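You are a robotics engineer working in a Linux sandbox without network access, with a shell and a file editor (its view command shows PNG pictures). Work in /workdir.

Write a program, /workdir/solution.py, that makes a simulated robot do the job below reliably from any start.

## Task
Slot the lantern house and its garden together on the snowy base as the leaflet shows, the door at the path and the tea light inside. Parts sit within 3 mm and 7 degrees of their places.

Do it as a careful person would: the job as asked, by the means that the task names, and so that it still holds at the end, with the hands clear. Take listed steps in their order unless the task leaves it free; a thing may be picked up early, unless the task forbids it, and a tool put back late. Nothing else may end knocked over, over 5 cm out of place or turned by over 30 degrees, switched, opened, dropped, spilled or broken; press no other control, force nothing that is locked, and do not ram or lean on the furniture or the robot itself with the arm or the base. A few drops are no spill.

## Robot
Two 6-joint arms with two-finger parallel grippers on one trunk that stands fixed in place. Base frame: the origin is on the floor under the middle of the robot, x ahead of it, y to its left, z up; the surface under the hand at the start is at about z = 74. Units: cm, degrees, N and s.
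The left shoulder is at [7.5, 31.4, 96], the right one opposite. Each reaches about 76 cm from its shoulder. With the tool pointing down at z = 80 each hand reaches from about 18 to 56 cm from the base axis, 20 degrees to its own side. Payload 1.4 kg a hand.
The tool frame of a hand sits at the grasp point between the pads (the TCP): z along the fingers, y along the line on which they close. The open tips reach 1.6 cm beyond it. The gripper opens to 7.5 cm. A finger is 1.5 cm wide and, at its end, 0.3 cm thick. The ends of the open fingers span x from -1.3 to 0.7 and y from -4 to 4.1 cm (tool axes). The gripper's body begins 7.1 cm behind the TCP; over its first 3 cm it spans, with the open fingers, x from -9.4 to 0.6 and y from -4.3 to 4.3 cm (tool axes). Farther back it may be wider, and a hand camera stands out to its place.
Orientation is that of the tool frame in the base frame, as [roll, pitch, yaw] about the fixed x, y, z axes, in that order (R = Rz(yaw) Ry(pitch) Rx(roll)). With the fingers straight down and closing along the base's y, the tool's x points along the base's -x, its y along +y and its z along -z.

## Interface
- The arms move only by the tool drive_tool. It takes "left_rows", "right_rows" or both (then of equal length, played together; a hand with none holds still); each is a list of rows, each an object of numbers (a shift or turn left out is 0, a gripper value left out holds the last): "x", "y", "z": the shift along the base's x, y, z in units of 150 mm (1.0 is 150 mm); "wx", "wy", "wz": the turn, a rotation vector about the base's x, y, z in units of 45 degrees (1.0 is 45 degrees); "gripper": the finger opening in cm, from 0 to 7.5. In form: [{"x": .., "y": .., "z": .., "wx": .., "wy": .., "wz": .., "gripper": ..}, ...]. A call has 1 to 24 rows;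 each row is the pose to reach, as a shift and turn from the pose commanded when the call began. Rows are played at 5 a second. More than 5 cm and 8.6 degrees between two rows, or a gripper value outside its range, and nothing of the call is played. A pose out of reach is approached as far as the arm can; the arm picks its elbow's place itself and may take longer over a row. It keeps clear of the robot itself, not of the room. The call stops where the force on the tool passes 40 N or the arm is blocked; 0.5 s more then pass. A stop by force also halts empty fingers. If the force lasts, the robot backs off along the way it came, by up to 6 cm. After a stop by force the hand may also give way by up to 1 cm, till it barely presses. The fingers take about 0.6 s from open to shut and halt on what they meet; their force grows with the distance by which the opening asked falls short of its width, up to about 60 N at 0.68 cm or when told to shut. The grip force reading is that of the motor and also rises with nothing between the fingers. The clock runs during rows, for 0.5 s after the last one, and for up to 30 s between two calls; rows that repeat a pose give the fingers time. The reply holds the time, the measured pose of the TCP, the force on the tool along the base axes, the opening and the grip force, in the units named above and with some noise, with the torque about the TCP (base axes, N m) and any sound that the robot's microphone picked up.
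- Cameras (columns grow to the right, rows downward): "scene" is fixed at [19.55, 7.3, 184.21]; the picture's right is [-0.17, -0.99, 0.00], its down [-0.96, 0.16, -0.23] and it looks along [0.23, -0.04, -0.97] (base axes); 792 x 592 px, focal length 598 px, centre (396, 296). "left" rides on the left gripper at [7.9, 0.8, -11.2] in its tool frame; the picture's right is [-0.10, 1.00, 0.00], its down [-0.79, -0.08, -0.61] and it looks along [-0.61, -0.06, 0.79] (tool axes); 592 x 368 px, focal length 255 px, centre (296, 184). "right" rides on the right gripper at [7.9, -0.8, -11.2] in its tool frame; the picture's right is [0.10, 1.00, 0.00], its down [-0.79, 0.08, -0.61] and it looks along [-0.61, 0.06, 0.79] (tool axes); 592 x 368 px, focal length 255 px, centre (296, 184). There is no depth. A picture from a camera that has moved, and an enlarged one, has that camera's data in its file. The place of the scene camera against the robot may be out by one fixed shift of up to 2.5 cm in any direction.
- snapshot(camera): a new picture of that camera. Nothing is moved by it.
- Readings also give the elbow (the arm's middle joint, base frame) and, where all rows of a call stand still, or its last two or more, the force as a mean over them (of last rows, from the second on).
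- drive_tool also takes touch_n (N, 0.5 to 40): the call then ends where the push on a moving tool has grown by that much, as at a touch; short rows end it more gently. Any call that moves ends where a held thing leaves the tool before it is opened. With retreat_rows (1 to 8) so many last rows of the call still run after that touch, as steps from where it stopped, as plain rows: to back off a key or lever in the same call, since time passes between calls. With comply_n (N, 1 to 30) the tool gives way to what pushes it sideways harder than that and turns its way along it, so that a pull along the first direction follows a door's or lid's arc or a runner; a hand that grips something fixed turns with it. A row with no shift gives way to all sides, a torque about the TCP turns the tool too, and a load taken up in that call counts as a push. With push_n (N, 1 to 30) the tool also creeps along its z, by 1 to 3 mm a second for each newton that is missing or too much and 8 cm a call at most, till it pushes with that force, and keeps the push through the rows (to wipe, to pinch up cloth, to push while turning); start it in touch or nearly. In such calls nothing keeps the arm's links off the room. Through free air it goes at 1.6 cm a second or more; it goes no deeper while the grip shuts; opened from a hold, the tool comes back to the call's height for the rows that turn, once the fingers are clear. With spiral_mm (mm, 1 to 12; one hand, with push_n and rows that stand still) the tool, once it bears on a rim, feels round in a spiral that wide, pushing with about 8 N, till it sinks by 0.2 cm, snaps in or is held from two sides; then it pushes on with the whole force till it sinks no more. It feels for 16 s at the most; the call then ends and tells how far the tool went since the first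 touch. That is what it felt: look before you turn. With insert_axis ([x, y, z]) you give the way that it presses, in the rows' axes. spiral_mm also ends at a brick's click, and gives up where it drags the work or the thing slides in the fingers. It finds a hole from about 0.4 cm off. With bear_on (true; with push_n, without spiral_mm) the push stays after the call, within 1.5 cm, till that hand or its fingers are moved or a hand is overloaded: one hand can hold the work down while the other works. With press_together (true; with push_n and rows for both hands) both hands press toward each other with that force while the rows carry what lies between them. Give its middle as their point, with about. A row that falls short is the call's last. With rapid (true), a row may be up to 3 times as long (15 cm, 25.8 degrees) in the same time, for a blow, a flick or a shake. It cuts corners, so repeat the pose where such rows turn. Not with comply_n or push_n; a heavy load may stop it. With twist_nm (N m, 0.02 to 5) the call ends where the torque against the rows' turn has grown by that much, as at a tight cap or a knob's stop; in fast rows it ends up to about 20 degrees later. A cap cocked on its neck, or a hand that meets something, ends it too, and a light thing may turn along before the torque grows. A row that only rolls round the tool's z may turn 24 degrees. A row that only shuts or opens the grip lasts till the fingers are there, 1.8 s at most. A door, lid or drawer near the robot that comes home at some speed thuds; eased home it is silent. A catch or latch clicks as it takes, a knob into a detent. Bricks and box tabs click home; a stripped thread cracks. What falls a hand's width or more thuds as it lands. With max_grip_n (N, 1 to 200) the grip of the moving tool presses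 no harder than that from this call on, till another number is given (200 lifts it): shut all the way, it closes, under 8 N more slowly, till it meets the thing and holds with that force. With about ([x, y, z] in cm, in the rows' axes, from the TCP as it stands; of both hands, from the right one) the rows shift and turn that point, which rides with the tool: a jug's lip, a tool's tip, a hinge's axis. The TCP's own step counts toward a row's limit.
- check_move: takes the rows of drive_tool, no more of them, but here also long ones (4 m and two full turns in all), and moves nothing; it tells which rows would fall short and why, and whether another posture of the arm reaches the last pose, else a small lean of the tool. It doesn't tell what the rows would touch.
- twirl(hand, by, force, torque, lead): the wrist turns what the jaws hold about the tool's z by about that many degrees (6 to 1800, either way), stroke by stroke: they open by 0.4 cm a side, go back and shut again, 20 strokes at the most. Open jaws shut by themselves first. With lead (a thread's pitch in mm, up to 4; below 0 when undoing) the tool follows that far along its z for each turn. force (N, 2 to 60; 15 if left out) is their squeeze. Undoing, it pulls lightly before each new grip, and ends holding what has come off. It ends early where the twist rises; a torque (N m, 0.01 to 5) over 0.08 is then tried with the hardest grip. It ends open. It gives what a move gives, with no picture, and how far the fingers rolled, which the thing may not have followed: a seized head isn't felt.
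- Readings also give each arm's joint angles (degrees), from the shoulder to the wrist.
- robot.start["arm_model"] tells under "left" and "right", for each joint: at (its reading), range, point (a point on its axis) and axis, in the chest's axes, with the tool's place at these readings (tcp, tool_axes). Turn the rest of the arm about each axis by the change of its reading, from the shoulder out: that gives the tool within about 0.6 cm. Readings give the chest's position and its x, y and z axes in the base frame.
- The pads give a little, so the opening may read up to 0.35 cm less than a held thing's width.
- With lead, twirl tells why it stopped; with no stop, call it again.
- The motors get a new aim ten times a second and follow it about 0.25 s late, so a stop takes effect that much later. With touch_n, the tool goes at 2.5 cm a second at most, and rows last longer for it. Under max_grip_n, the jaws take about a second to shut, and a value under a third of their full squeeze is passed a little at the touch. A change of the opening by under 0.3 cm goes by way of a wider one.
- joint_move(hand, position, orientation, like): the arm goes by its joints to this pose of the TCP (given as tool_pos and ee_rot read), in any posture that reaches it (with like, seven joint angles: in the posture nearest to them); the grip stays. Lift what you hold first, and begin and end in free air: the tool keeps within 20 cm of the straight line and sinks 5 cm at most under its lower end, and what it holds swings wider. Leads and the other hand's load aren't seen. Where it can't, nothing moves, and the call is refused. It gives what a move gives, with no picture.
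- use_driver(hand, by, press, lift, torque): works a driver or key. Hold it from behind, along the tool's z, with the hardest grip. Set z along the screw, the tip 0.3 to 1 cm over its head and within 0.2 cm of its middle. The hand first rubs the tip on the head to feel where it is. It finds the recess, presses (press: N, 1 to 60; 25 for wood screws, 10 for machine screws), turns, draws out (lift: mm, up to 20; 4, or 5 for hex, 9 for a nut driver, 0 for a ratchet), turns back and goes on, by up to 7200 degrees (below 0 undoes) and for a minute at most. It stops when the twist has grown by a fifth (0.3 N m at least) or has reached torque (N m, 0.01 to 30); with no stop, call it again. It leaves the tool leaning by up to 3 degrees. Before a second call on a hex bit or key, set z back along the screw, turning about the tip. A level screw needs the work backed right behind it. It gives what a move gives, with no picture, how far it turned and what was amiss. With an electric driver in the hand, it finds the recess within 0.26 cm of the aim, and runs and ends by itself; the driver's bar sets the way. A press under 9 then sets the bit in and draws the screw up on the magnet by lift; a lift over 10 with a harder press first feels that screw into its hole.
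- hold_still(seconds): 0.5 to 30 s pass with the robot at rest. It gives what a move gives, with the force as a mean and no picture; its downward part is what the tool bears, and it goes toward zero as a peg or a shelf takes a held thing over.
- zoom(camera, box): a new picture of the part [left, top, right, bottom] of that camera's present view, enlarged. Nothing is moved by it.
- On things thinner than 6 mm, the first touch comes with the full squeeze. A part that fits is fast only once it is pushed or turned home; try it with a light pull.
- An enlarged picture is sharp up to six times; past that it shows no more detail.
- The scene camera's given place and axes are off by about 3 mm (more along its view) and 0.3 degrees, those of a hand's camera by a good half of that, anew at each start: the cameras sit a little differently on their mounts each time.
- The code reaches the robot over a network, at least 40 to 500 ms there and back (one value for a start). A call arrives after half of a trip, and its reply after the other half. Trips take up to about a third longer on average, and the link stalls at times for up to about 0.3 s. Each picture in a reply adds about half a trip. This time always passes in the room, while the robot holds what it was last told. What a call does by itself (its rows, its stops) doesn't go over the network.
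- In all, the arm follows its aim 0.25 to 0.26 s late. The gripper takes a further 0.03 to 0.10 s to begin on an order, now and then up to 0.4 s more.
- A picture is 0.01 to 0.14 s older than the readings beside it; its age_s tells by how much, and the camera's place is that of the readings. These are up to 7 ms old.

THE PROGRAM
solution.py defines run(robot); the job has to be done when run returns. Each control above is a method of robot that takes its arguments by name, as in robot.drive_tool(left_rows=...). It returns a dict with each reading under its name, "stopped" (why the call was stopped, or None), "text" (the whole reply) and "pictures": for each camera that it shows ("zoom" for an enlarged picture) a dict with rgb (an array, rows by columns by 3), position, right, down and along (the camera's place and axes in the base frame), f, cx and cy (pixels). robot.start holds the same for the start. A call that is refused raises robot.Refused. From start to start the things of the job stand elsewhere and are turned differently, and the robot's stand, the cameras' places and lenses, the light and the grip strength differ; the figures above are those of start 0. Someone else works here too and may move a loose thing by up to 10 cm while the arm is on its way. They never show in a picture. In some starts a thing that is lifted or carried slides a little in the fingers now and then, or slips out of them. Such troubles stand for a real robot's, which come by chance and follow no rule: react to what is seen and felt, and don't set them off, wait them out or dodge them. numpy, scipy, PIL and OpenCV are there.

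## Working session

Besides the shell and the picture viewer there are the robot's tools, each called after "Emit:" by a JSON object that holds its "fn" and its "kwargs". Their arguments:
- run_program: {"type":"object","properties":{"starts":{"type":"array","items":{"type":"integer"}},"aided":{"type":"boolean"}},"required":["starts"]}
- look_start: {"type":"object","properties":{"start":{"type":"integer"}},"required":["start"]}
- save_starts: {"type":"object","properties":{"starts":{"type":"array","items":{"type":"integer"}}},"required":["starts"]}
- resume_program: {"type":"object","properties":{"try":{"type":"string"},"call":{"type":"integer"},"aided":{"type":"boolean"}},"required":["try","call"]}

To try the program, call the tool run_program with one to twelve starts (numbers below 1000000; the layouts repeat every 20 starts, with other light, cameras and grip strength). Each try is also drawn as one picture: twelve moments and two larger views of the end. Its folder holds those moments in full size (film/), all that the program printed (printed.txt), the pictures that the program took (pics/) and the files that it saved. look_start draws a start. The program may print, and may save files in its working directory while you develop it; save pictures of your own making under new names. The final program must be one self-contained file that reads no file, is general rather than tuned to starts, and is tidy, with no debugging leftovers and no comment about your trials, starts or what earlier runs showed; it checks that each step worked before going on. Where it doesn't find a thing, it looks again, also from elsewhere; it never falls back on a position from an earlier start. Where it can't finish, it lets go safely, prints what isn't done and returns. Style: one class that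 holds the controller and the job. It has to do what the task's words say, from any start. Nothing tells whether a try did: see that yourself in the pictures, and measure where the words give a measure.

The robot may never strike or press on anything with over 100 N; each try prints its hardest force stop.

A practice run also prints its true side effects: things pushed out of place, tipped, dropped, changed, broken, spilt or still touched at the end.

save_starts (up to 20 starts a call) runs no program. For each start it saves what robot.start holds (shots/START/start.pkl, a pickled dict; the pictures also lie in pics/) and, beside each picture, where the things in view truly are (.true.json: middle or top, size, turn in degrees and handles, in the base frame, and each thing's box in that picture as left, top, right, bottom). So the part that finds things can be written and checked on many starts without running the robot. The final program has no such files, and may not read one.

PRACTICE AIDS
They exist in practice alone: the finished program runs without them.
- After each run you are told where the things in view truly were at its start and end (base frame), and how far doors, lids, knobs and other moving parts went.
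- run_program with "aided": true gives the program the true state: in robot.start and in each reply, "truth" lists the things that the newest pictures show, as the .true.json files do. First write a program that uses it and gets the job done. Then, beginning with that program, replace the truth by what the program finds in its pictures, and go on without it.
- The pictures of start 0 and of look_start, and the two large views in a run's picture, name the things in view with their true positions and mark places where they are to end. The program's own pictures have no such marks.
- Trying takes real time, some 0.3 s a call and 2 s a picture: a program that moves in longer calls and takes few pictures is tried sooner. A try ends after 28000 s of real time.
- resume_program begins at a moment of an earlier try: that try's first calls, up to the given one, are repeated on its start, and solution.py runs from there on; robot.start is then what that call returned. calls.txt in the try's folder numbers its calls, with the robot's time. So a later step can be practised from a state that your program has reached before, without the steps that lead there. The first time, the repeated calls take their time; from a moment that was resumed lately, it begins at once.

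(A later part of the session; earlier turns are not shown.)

View /tmp/a.png

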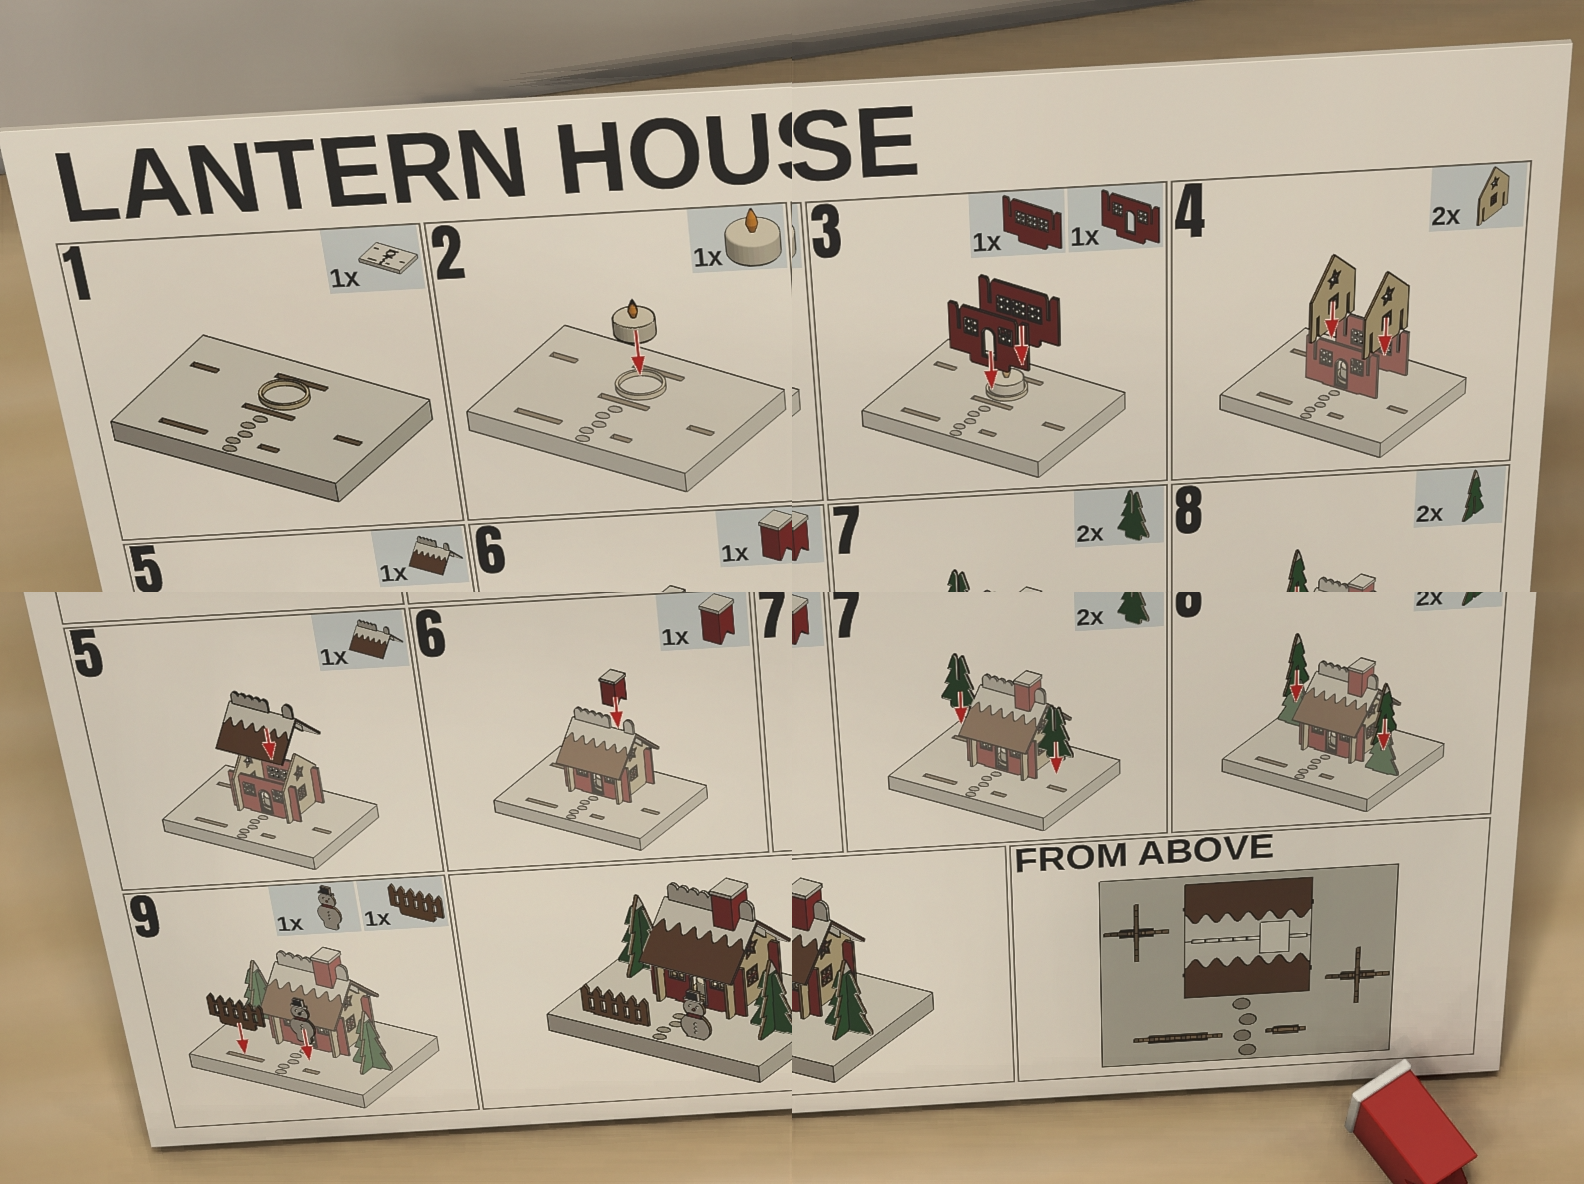

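View /tmp/b.png

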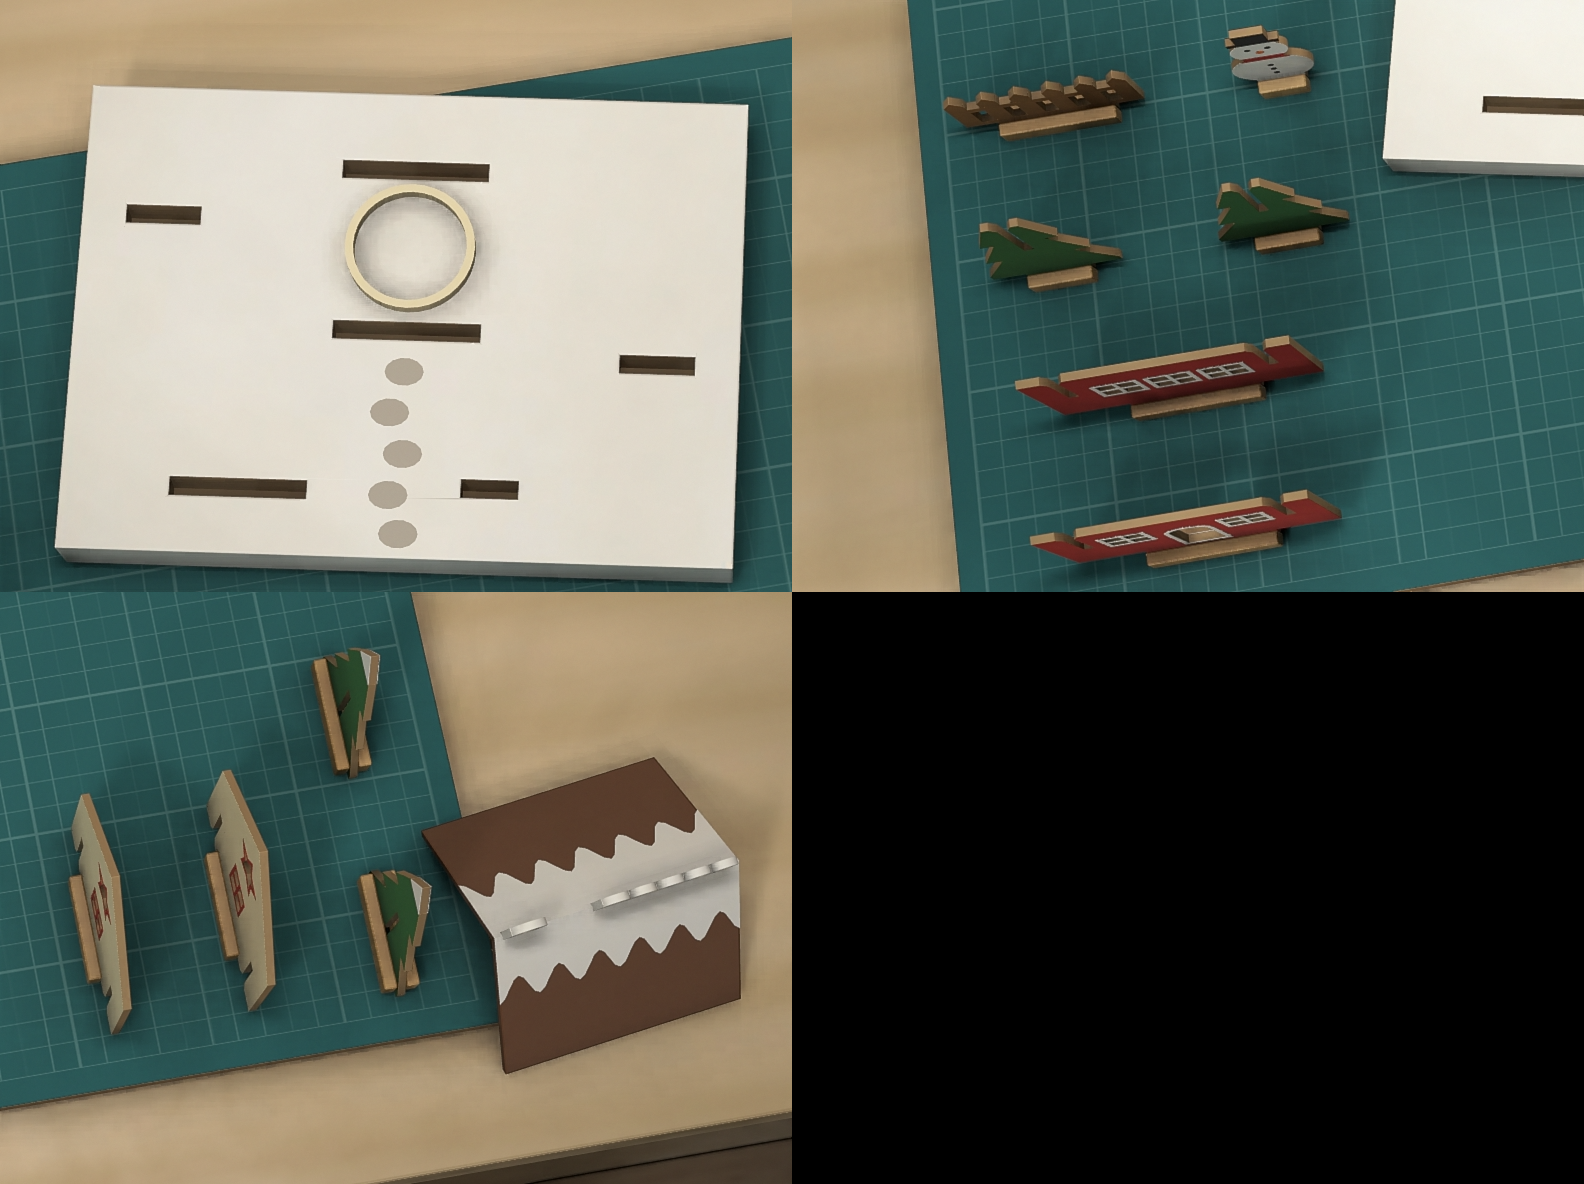

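```bash
cd /workdir; cat > solution.py <<'E'
import numpy as np, pickle, os, time
def run(robot):
    print(os.getcwd(), os.listdir('.'), [a for a in dir(robot) if not a.startswith('_')])
    r=robot.zoom(camera='scene',box=[150,0,480,280])
    t=time.time()
    r=robot.drive_tool(right_rows=[{'x':0.1*(i+1)/3,'y':-0.2*(i+1),'z':-0.05*(i+1)} for i in range(3)])
    print(time.time()-t, r['text'], list(r['pictures'].keys()), [k for k in r])
    r=robot.zoom(camera='scene',box=[150,0,560,330])
    t=time.time()
    r=robot.hold_still(seconds=0.5)
    print(time.time()-t, r['text'])
    r=robot.check_move(right_rows=[{'x':1,'y':0,'z':-0.6},{'x':2,'y':0,'z':-0.6}])
    print(r)
    t=time.time()
    r=robot.drive_tool(right_rows=[{'wz':0.18*(i+1),'gripper':2.0} for i in range(11)])
    print(time.time()-t, r['text'], list(r['pictures'].keys()))
    r=robot.zoom(camera='scene',box=[150,0,560,330])
    t=time.time()
    r=robot.snapshot(camera='right')
    print(time.time()-t, r['text'], list(r['pictures'].keys()),[k for k in r])
    t=time.time()
    r=robot.zoom(camera='right',box=[200,90,400,214])
    print(time.time()-t, r['text'], list(r['pictures'].keys()),[k for k in r])
    t=time.time()
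    r=robot.joint_move(hand='left',position=[35,28,92],orientation=[180,0,-90])
    print(time.time()-t, r['text'], list(r['pictures'].keys()),[k for k in r])
    r=robot.snapshot(camera='left')
    r=robot.snapshot(camera='scene')
    print(r.get('truth'))
E
```

```text
(no output)
```

Emit:
{"fn": "run_program", "kwargs": {"starts": [16], "aided": true}}

```text
start 16: the program ran to its end; ended at 10 s after 12 calls; force stops 0; side effects: none; picture: runs/003_start16/film.png
truly, at the start (base frame, cm): snowy base middle [39.5, 6.3, 76.2], turned -175.0 degrees; battery tea light middle [57.1, 26.8, 76.6], turned -151.0 degrees; door wall middle [32.5, 28.5, 78.2], turned -90.0 degrees; window wall middle [38.0, 28.5, 78.2], turned -90.0 degrees; gable wall middle [35.5, -9.5, 79.5], turned 0.0 degrees; gable wall middle [35.5, -14.7, 79.5], turned 0.0 degrees; folded roof middle [56.3, -24.3, 77.9], turned -159.0 degrees; chimney middle [58.4, 5.0, 76.9], turned -79.0 degrees; tabbed tree half middle [43.5, 33.0, 78.8], turned -90.0 degrees; pointed tree half middle [33.5, -20.2, 79.0], turned 0.0 degrees; tabbed tree half middle [43.5, 24.5, 78.8], turned -90.0 degrees; pointed tree half middle [42.0, -20.2, 79.0], turned 0.0 degrees; picket fence middle [49.5, 32.5, 76.8], turned -90.0 degrees; snowman middle [49.5, 24.0, 78.1], turned -90.0 degrees; teal project board middle [44.5, 7.0, 74.9], turned -90.0 degrees
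truly, at the end (base frame, cm): snowy base middle [39.5, 6.3, 76.2], turned -175.0 degrees; battery tea light middle [57.1, 26.8, 76.6], turned -151.0 degrees; door wall middle [32.5, 28.5, 78.2], turned -90.0 degrees; window wall middle [38.0, 28.5, 78.2], turned -90.0 degrees; gable wall middle [35.5, -9.5, 79.5], turned 0.0 degrees; gable wall middle [35.5, -14.7, 79.5], turned 0.0 degrees; folded roof middle [56.3, -24.3, 77.9], turned -159.0 degrees; chimney middle [58.4, 5.0, 76.9], turned -79.0 degrees; tabbed tree half middle [43.5, 33.0, 78.8], turned -90.0 degrees; pointed tree half middle [33.5, -20.2, 79.0], turned 0.0 degrees; tabbed tree half middle [43.5, 24.5, 78.8], turned -90.0 degrees; pointed tree half middle [42.0, -20.2, 79.0], turned 0.0 degrees; picket fence middle [49.5, 32.5, 76.8], turned -90.0 degrees; snowman middle [49.5, 24.0, 78.1], turned -90.0 degrees; teal project board middle [44.5, 7.0, 74.9], turned -90.0 degrees
6.98, 121.87]
chest position: [0.02, 0.01, 96.01]
chest axes: [[1.0, 0.0, 0.0], [0.0, 1.0, 0.0], [0.0, 0.0, 1.0]] [] ['stopped', 'text', 'clock', 'left_tool_pos', 'left_ee_rot', 'left_force', 'left_ft_torque', 'left_finger_gap', 'left_grip_force', 'left_joint angles', 'left_elbow', 'right_tool_pos', 'right_ee_rot', 'right_force', 'right_ft_torque', 'right_finger_gap', 'right_grip_force', 'right_joint angles', 'right_elbow', 'chest position', 'chest axes', 'truth', 'pictures']
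[{'name': 'snowy base', 'centre': [39.5, 6.3, 76.2], 'size': [22.0, 16.0, 2.7], 'yaw': -175.0, 'tilt': 0, 'foot_top_z': [74.9, 77.6]}, {'name': 'battery tea light', 'centre': [57.1, 26.8, 76.6], 'size': [3.6, 3.6, 3.4], 'yaw': -151.0, 'tilt': 0, 'foot_top_z': [74.9, 78.3]}, {'name': 'door wall', 'centre': [32.5, 28.5, 78.2], 'size': [9.6, 0.3, 6.6], 'yaw': -90.0, 'tilt': 0, 'foot_top_z': [74.9, 81.5]}, {'name': 'window wall', 'centre': [38.0, 28.5, 78.2], 'size': [9.6, 0.3, 6.6], 'yaw': -90.0, 'tilt': 0, 'foot_top_z': [74.9, 81.5]}, {'name': 'gable wall', 'centre': [35.5, -9.5, 79.5], 'size': [8.0, 0.3, 9.2], 'yaw': 0.0, 'tilt': 0, 'foot_top_z': [74.9, 84.1]}, {'name': 'gable wall', 'centre': [35.5, -14.7, 79.5], 'size': [8.0, 0.3, 9.2], 'yaw': 0.0, 'tilt': 0, 'foot_top_z': [74.9, 84.1]}, {'name': 'folded roof', 'centre': [56.3, -24.3, 77.9], 'size': [9.4, 9.6, 6.9], 'yaw': -159.0, 'tilt': 6, 'foot_top_z': [74.0, 81.8]}, {'name': 'chimney', 'centre': [58.4, 5.0, 76.9], 'size': [2.2, 2.6, 4.0], 'yaw': -79.0, 'tilt': 0, 'foot_top_z': [74.9, 78.9]}, {'name': 'tabbed tree half', 'centre': [43.5, 33.0, 78.8], 'size': [4.8, 0.3, 7.8], 'yaw': -90.0, 'tilt': 0, 'foot_top_z': [74.9, 82.7]}, {'name': 'pointed tree half', 'centre': [33.5, -20.2, 79.0], 'size': [4.8, 0.3, 8.2], 'yaw': 0.0, 'tilt': 0, 'foot_top_z': [74.9, 83.1]}, {'name': 'tabbed tree half', 'centre': [43.5, 24.5, 78.8], 'size': [4.8, 0.3, 7.8], 'yaw': -90.0, 'tilt': 0, 'foot_top_z': [74.9, 82.7]}, {'name': 'pointed tree half', 'centre': [42.0, -20.2, 79.0], 'size': [4.8, 0.3, 8.2], 'yaw': 0.0, 'tilt': 0, 'foot_top_z': [74.9, 83.1]}, {'name': 'picket fence', 'centre': [49.5, 32.5, 76.8], 'size': [6.7, 0.3, 3.9], 'yaw': -90.0, 'tilt': 0, 'foot_top_z': [74.9, 78.8]}, {'name': 'snowman', 'centre': [49.5, 24.0, 78.1], 'size':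 [3.0, 0.3, 6.4], 'yaw': -90.0, 'tilt': 0, 'foot_top_z': [74.9, 81.3]}, {'name': 'teal project board', 'centre': [44.5, 7.0, 74.9], 'size': [62.0, 30.0, 1.8], 'yaw': -90.0, 'tilt': 0, 'foot_top_z': [74.0, 75.8]}]
```

```bash
cd /workdir; grep -v -E '^(chest|left_elbow|right_elbow)' runs/003_start16/printed.txt | cut -c1-700 | head -80; ls runs/003_start16/pics; cat runs/003_start16/calls.txt | cut -c1-200
```

```text
/workdir/runs/003_start16 ['.link', 'solution.py', 'printed.txt', 'pics'] ['Refused', 'start']
0.979820728302002 clock: 1.6
left_tool_pos: [24.18, 48.41, 102.64]
left_ee_rot: [179.5, 0.0, -179.9]
left_force: [-0.1, 0.2, 0.5]
left_ft_torque: [0.0, 0.02, -0.02]
left_finger_gap: 7.51
left_grip_force: 0.1
left_joint angles: [-39.0, 4.7, 0.0, 89.1, 85.9, 90.4, -38.9]
right_tool_pos: [28.27, -14.66, 95.1]
right_ee_rot: [179.9, 0.3, -180.0]
right_force: [2.1, 1.7, 0.8]
right_ft_torque: [-0.06, 0.03, -0.02]
right_finger_gap: 7.49
right_grip_force: 0.1
right_joint angles: [29.9, 7.9, 0.0, 102.7, 69.1, 90.0, 29.9]
right joints allow a turn about the tool's z of: [90.0, -160.0]
0.6871960163116455 clock: 3.3
left_tool_pos: [24.17, 48.4, 102.64]
left_ee_rot: [179.5, 0.0, -179.9]
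left_force: [-0.1, -0.6, -0.3]
left_mean force: [0.15, 0.24, 0.31]
left_ft_torque: [0.03, 0.03, 0.02]
left_finger_gap: 7.51
left_grip_force: 0.0
left_joint angles: [-39.0, 4.7, 0.0, 89.1, 85.9, 90.4, -38.9]
right_tool_pos: [28.25, -14.68, 95.1]
right_ee_rot: [180.0, 0.2, -180.0]
right_force: [1.0, 0.8, 0.2]
right_mean force: [1.01, 0.42, 0.32]
right_ft_torque: [-0.03, 0.0, 0.01]
right_finger_gap: 7.49
right_grip_force: 0.0
right_joint angles: [29.9, 7.9, 0.0, 102.7, 69.2, 90.1, 29.9]
{'stopped': None, 'text': 'right hand would fall short: row 2 (row 2: joint 4 at its end (1 is at the shoulder); short by 7.2 cm and 0.0 degrees; no clear posture reaches the last pose from here; it does with the tool turned by [21.0, -21.0, 0.0] degrees about the base axes)', 'right hand would fall short': 'row 2 (row 2: joint 4 at its end (1 is at the shoulder); short by 7.2 cm and 0.0 degrees; no clear posture reaches the last pose from here; it does with the tool turned by [21.0, -21.0, 0.0] degrees about the base axes)', 'truth': [{'name': 'snowy base', 'centre': [39.5, 6.3, 76.2], 'size': [22.0, 16.0, 2.7], 'yaw': -175.0, 'tilt': 0, 'foot_top_z': [74.9, 77.6]}, {'name': 'battery tea li
1.6037700176239014 clock: 6.6
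left_tool_pos: [24.17, 48.4, 102.64]
left_ee_rot: [179.5, 0.0, -179.9]
left_force: [0.5, -0.2, -0.4]
left_ft_torque: [0.0, 0.01, 0.01]
left_finger_gap: 7.51
left_grip_force: 0.1
left_joint angles: [-39.0, 4.7, 0.0, 89.1, 85.9, 90.4, -38.9]
right_tool_pos: [28.33, -14.66, 95.07]
right_ee_rot: [179.5, 0.2, -91.0]
right_force: [1.1, 1.0, 1.3]
right_ft_torque: [0.01, 0.0, -0.04]
right_finger_gap: 2.01
right_grip_force: 0.0
right_joint angles: [41.1, 6.4, 0.0, 104.4, 69.4, 89.5, -47.9]
right joints allow a turn about the tool's z of: [180.0, -70.0]
1.5125107765197754 taken ['right'] ['stopped', 'text', 'taken', 'truth', 'pictures']
0.8191103935241699 2.96 times; it has an f, cx and cy of its own ['zoom'] ['stopped', 'text', '2.96 times; it has an f, cx and cy of its own', 'truth', 'pictures']
1.1878771781921387 clock: 9.3
left_tool_pos: [35.02, 27.93, 92.1]
left_ee_rot: [-180.0, -0.1, -90.0]
left_force: [-1.9, -1.2, -0.3]
left_ft_torque: [-0.01, -0.01, -0.05]
left_finger_gap: 7.51
left_grip_force: 0.1
left_joint angles: [-4.6, 5.8, 0.0, 112.1, 62.2, 89.9, 85.4]
right_tool_pos: [28.34, -14.66, 95.06]
right_ee_rot: [179.5, 0.2, -91.0]
right_force: [0.9, 0.5, 0.2]
right_ft_torque: [0.0, 0.02, -0.01]
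right_finger_gap: 2.01
right_grip_force: 0.1
right_joint angles: [41.1, 6.4, 0.0, 104.5, 69.4, 89.5, -47.9]
[{'name': 'snowy base', 'centre': [39.5, 6.3, 76.2], 'size': [22.0, 16.0, 2.7], 'yaw': -175.0, 'tilt': 0, 'foot_top_z': [74.9, 77.6]}, {'name': 'battery tea light', 'centre': [57.1, 26.8, 76.6], 'size': [3.6, 3.6, 3.4], 'yaw': -151.0, 'tilt': 0, 'foot_top_z': [74.9, 78.3]}, {'name': 'door wall', 'centre': [32.5, 28.5, 78.2], 'size': [9.6, 0.3, 6.6], 'yaw': -90.0, 'tilt': 0, 'foot_top_z': [74.9, 81.5]}, {'name': 'window wall', 'centre': [38.0, 28.5, 78.2], 'size': [9.6, 0.3, 6.6], 'yaw': -90.0, 'tilt': 0, 'foot_top_z': [74.9, 81.5]}, {'name': 'gable wall', 'centre': [35.5, -9.5, 79.5], 'size': [8.0, 0.3, 9.2], 'yaw': 0.0, 'tilt': 0, 'foot_top_z': [74.9, 84.1]}, {'name': 'gable wall', 'centre'
000_left.json
000_left.png
000_right.json
000_right.png
000_scene.json
000_scene.png
001_zoom.json
001_zoom.png
003_zoom.json
003_zoom.png
008_zoom.json
008_zoom.png
009_right.json
009_right.png
010_zoom.json
010_zoom.png
012_left.json
012_left.png
013_scene.json
013_scene.png
1 0.2 s zoom
2 1.6 s drive_tool
3 1.9 s zoom
4 3.3 s hold_still
5 3.6 s check_move
6 6.6 s drive_tool
7 6.8 s zoom
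8 7.1 s snapshot
9 7.5 s zoom
10 9.3 s joint_move
11 9.6 s snapshot
12 9.9 s snapshot
```

```bash
cd /workdir; cat > mont.py <<'E'
import sys
from PIL import Image, ImageDraw
def mont(fs,out,cols=2,scale=1.0,label=True):
    ims=[Image.open(f).convert('RGB') if isinstance(f,str) else Image.fromarray(f) for f in fs]
    w=int(max(i.width for i in ims)*scale);h=int(max(i.height for i in ims)*scale)
    W=Image.new('RGB',(w*cols,h*((len(ims)+cols-1)//cols)))
    for i,im in enumerate(ims):
        if scale!=1: im=im.resize((int(im.width*scale),int(im.height*scale)),Image.LANCZOS)
        if label and isinstance(fs[i],str): ImageDraw.Draw(im).text((3,3),fs[i].split('/')[-1],fill=(255,0,255))
        W.paste(im,((i%cols)*w,(i//cols)*h))
    W.save(out)
if __name__=='__main__':
    mont(sys.argv[4:],sys.argv[1],int(sys.argv[2]),float(sys.argv[3]))
E
cd runs/003_start16/pics; python3 ../../../mont.py /tmp/a.png 2 1 001_zoom.png 003_zoom.png 008_zoom.png 013_scene.png 009_right.png 012_left.png
```

```text
(no output)
```

View /tmp/a.png

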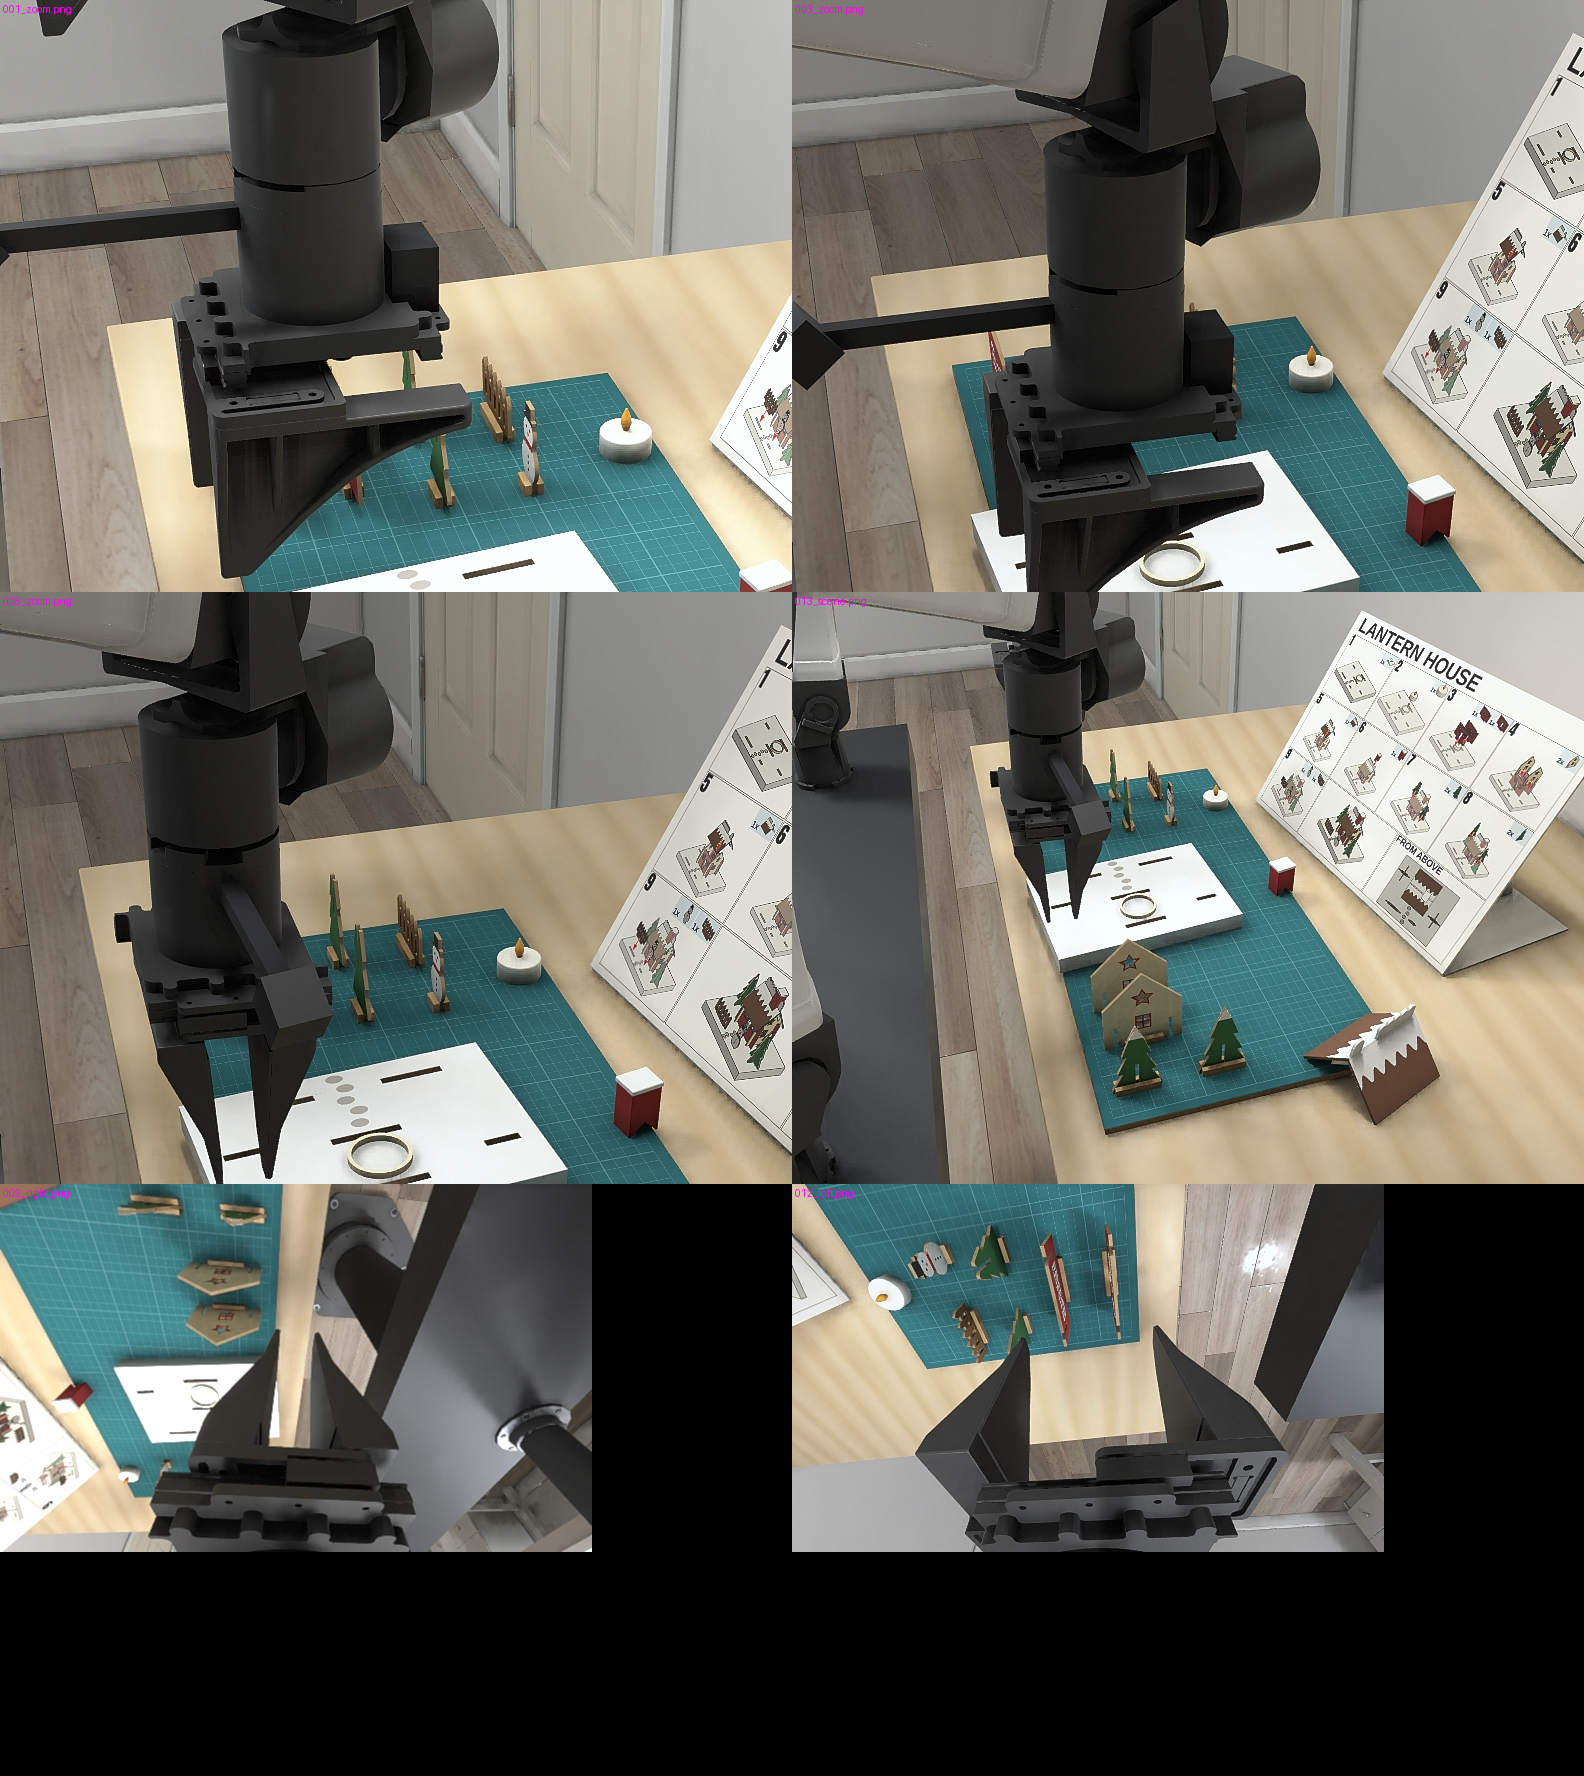

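```bash
mkdir -p /workdir/dev; cd /workdir; cat > dev/base0.py <<'E'
import numpy as np, pickle, os, time, json
from scipy.spatial.transform import Rotation as Rot
R0=np.diag([-1.,1,-1])
def Rz(a): return Rot.from_euler('z',a,degrees=True).as_matrix()
def Ry(a): return Rot.from_euler('y',a,degrees=True).as_matrix()
def Rx(a): return Rot.from_euler('x',a,degrees=True).as_matrix()
def T(p=(0,0,0),R=np.eye(3)):
    M=np.eye(4);M[:3,:3]=R;M[:3,3]=p;return M
def tool(p,head=0,tilt=0,lean=0): return T(p,Rz(head)@Ry(-tilt)@Rx(lean)@R0)
def reading(r,h): return T(r[h+'_tool_pos'],Rot.from_euler('xyz',r[h+'_ee_rot'],degrees=True).as_matrix())
class B:
    def __init__(s,robot):
        s.r=robot; s.last=robot.start; s.cmd={h:reading(robot.start,h) for h in('left','right')}; s.n=0; s.truth=robot.start.get('truth'); s.log=[]
    def pose(s,h): return reading(s.last,h)
    def move(s,h,M,step=4.0,dstep=7.5,grip=None,hold=0,**kw):
        A=s.cmd[h]; dp=M[:3,3]-A[:3,3]; dw=np.degrees(Rot.from_matrix(M[:3,:3]@A[:3,:3].T).as_rotvec())
        n=int(max(1,np.ceil(np.linalg.norm(dp)/step),np.ceil(np.linalg.norm(dw)/dstep)))
        done=0
        while done<n:
            k=min(24-hold,n-done)
            rows=[]
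            for i in list(range(1,k+1))+[k]*hold:
                f=i/n
                row=dict(zip(('x','y','z','wx','wy','wz'),map(float,list(dp*f/15)+list(dw*f/45))))
                if grip is not None: row['gripper']=grip
                rows.append(row)
            s.last=s.r.drive_tool(**{h+'_rows':rows},**kw); done+=k
            if s.last['stopped']:
                print('STOP',s.last['stopped']); s.cmd[h]=s.pose(h); return s.last
        s.cmd[h]=M.copy()
        extra=[l for l in s.last['text'].split('\n') if not l.startswith(('left_','right_','chest','clock')) and 'joints allow' not in l]
        if extra: print('   ',extra)
        return s.last
    def grip(s,h,g,**kw):
        s.last=s.r.drive_tool(**{h+'_rows':[{'gripper':g}]},**kw); return s.last
    def save(s,name,p,r):
        d=dict(p); d['read']={k:v for k,v in s.last.items() if k not in('pictures','text','truth')}; d['truth']=r.get('truth'); d['cmd']={h:v.copy() for h,v in s.cmd.items()}
        pickle.dump(d,open('%03d_%s.pkl'%(s.n,name),'wb')); s.n+=1
        if r.get('truth'): s.truth=r['truth']
        return p
    def snap(s,cam,name=''):
        r=s.r.snapshot(camera=cam); return s.save(name or cam,r['pictures'][cam],r)
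    def zoom(s,cam,box,name=''):
        r=s.r.zoom(camera=cam,box=[int(round(b)) for b in box]); return s.save(name or cam+'z',r['pictures']['zoom'],r)
    def zoom_at(s,P,k=6,name=''):
        c=s.r.start['pictures']['scene']; d=np.array(P)-c['position']; z=d@c['along']
        u=c['cx']+c['f']*(d@c['right'])/z; v=c['cy']+c['f']*(d@c['down'])/z
        w,h=792/k/2,592/k/2
        u=np.clip(u,w,792-w);v=np.clip(v,h,592-h)
        return s.zoom('scene',[u-w,v-h,u+w,v+h],name)
E
cat > solution.py <<'E'
import sys; sys.path.insert(0,'/workdir/dev')
from base0 import *
def run(robot):
    b=B(robot); tr=robot.start['truth']
    b.move('right',tool([25,-45,100],0))
    for t in tr:
        if t['name'] in('gable wall','pointed tree half','folded roof','chimney','battery tea light'):
            b.zoom_at(t['centre'],5 if 'roof' in t['name'] else 6,t['name'].split()[0])
    b.zoom_at([39.5,6.3,77],3,'base')
    seen=set()
    for t in tr:
        if t['name'] in('door wall','window wall','tabbed tree half','picket fence','snowman') and t['name'] not in seen:
            seen.add(t['name'])
            x,y,_=t['centre']; z=t['foot_top_z'][1]
            b.move('left',tool([x,y,92],-90),grip=3.0)
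            b.move('left',tool([x,y,z+0.2],-90),step=2)
            b.snap('left')
            r=b.grip('left',0.0,max_grip_n=20)
            print(t['name'],r['left_finger_gap'],r['left_grip_force'],r['left_force'],r['left_tool_pos'])
            r=b.move('left',tool([x,y,92],-90),step=2)
            print(r['left_finger_gap'],r['left_grip_force'],r['left_force'])
            b.move('left',tool([35,0,95],0,0,-25))
            M=b.pose('left'); b.zoom_at(M[:3,3]+M[:3,2]*2.5,5,'held')
            b.zoom('left',[222,40,370,132+0]); b.snap('left')
            b.move('left',tool([x,y,92],-90))
            r=b.move('left',tool([x,y,z+0.2],-90),step=2)
            print(r['left_force'],r['left_tool_pos'])
            b.grip('left',3.0)
            b.move('left',tool([x,y,92],-90))
E
```

```text
(no output)
```

Emit:
{"fn": "run_program", "kwargs": {"starts": [16], "aided": true}}

```text
start 16: the program ran to its end; ended at 112 s after 74 calls; force stops 0; side effects: none; picture: runs/004_start16/film.png
truly, at the start (base frame, cm): snowy base middle [39.5, 6.3, 76.2], turned -175.0 degrees; battery tea light middle [57.1, 26.8, 76.6], turned -151.0 degrees; door wall middle [32.5, 28.5, 78.2], turned -90.0 degrees; window wall middle [38.0, 28.5, 78.2], turned -90.0 degrees; gable wall middle [35.5, -9.5, 79.5], turned 0.0 degrees; gable wall middle [35.5, -14.7, 79.5], turned 0.0 degrees; folded roof middle [56.3, -24.3, 77.9], turned -159.0 degrees; chimney middle [58.4, 5.0, 76.9], turned -79.0 degrees; tabbed tree half middle [43.5, 33.0, 78.8], turned -90.0 degrees; pointed tree half middle [33.5, -20.2, 79.0], turned 0.0 degrees; tabbed tree half middle [43.5, 24.5, 78.8], turned -90.0 degrees; pointed tree half middle [42.0, -20.2, 79.0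], turned 0.0 degrees; picket fence middle [49.5, 32.5, 76.8], turned -90.0 degrees; snowman middle [49.5, 24.0, 78.1], turned -90.0 degrees; teal project board middle [44.5, 7.0, 74.9], turned -90.0 degrees
truly, at the end (base frame, cm): snowy base middle [39.5, 6.3, 76.2], turned -175.0 degrees; battery tea light middle [57.1, 26.8, 76.6], turned -151.0 degrees; door wall middle [28.7, 28.3, 75.1], turned -89.0 degrees; window wall middle [37.5, 28.4, 78.8], turned -90.0 degrees; gable wall middle [35.5, -9.5, 79.5], turned 0.0 degrees; gable wall middle [35.5, -14.7, 79.5], turned 0.0 degrees; folded roof middle [56.3, -24.3, 77.9], turned -159.0 degrees; chimney middle [58.4, 5.0, 76.9], turned -79.0 degrees; pointed tree half middle [33.5, -20.2, 79.0], turned 0.0 degrees; pointed tree half middle [42.0, -20.2, 79.0], turned 0.0 degrees; snowman middle [46.7, 24.0, 76.7], turned -90.0 degrees; teal project board middle [44.5, 7.0, 74.9], turned -90.0 degrees; lantern house leaflet middle [76.2, 7.9, 87.3], turned -81.0 degrees
door wall 0.25 22.1 [0.2, -1.9, 0.0] [32.4, 28.54, 81.77]
0.25 21.9 [-0.4, -0.4, -0.4]
[-0.9, -3.1, 19.0] [32.53, 28.5, 82.37]
window wall 0.26 22.2 [0.3, 0.1, -0.4] [37.93, 28.45, 81.82]
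0.23 21.2 [-0.9, 0.2, 0.5]
[-1.9, -1.9, 16.2] [38.07, 28.51, 82.42]
tabbed tree half 0.27 21.6 [-1.0, 1.0, -0.3] [43.46, 32.95, 82.87]
0.27 21.7 [0.5, -0.6, -1.2]
[1.2, -1.9, 13.3] [43.52, 33.15, 83.57]
picket fence 0.26 22.1 [-1.2, -0.1, 0.0] [49.4, 32.47, 78.98]
0.2 21.8 [-1.9, 0.0, -1.3]
[0.6, -0.7, 10.6] [49.44, 32.46, 79.7]
snowman 0.26 22.5 [-0.3, 0.3, 0.2] [49.44, 23.97, 81.5]
0.26 22.2 [-3.6, 1.3, -0.7]
[1.8, -2.2, 13.4] [49.51, 24.0, 82.21]
```

```bash
cd /workdir/runs/004_start16; ls *.pkl | tr '\n' ' '; cat > /workdir/dev/pv.py <<'E'
import sys,pickle,glob
sys.path.insert(0,'/workdir')
from mont import mont
import cv2
def load(f): return pickle.load(open(f,'rb'))
if __name__=='__main__':
    ims=[]
    for f in sys.argv[4:]:
        im=load(f)['rgb'].copy(); cv2.putText(im,f.split('/')[-1][:-4],(3,14),0,0.5,(255,0,255),1); ims.append(im)
    mont(ims,sys.argv[1],int(sys.argv[2]),float(sys.argv[3]))
E
python3 /workdir/dev/pv.py /tmp/a.png 2 1 000*.pkl 001*.pkl 003*.pkl 004*.pkl 006*.pkl 007*.pkl;  python3 /workdir/dev/pv.py /tmp/b.png 2 1 *held.pkl 010*.pkl
```

```text
000_battery.pkl 001_gable.pkl 002_gable.pkl 003_folded.pkl 004_chimney.pkl 005_pointed.pkl 006_pointed.pkl 007_base.pkl 008_left.pkl 009_held.pkl 010_leftz.pkl 011_left.pkl 012_left.pkl 013_held.pkl 014_leftz.pkl 015_left.pkl 016_left.pkl 017_held.pkl 018_leftz.pkl 019_left.pkl 020_left.pkl 021_held.pkl 022_leftz.pkl 023_left.pkl 024_left.pkl 025_held.pkl 026_leftz.pkl 027_left.pkl 
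```

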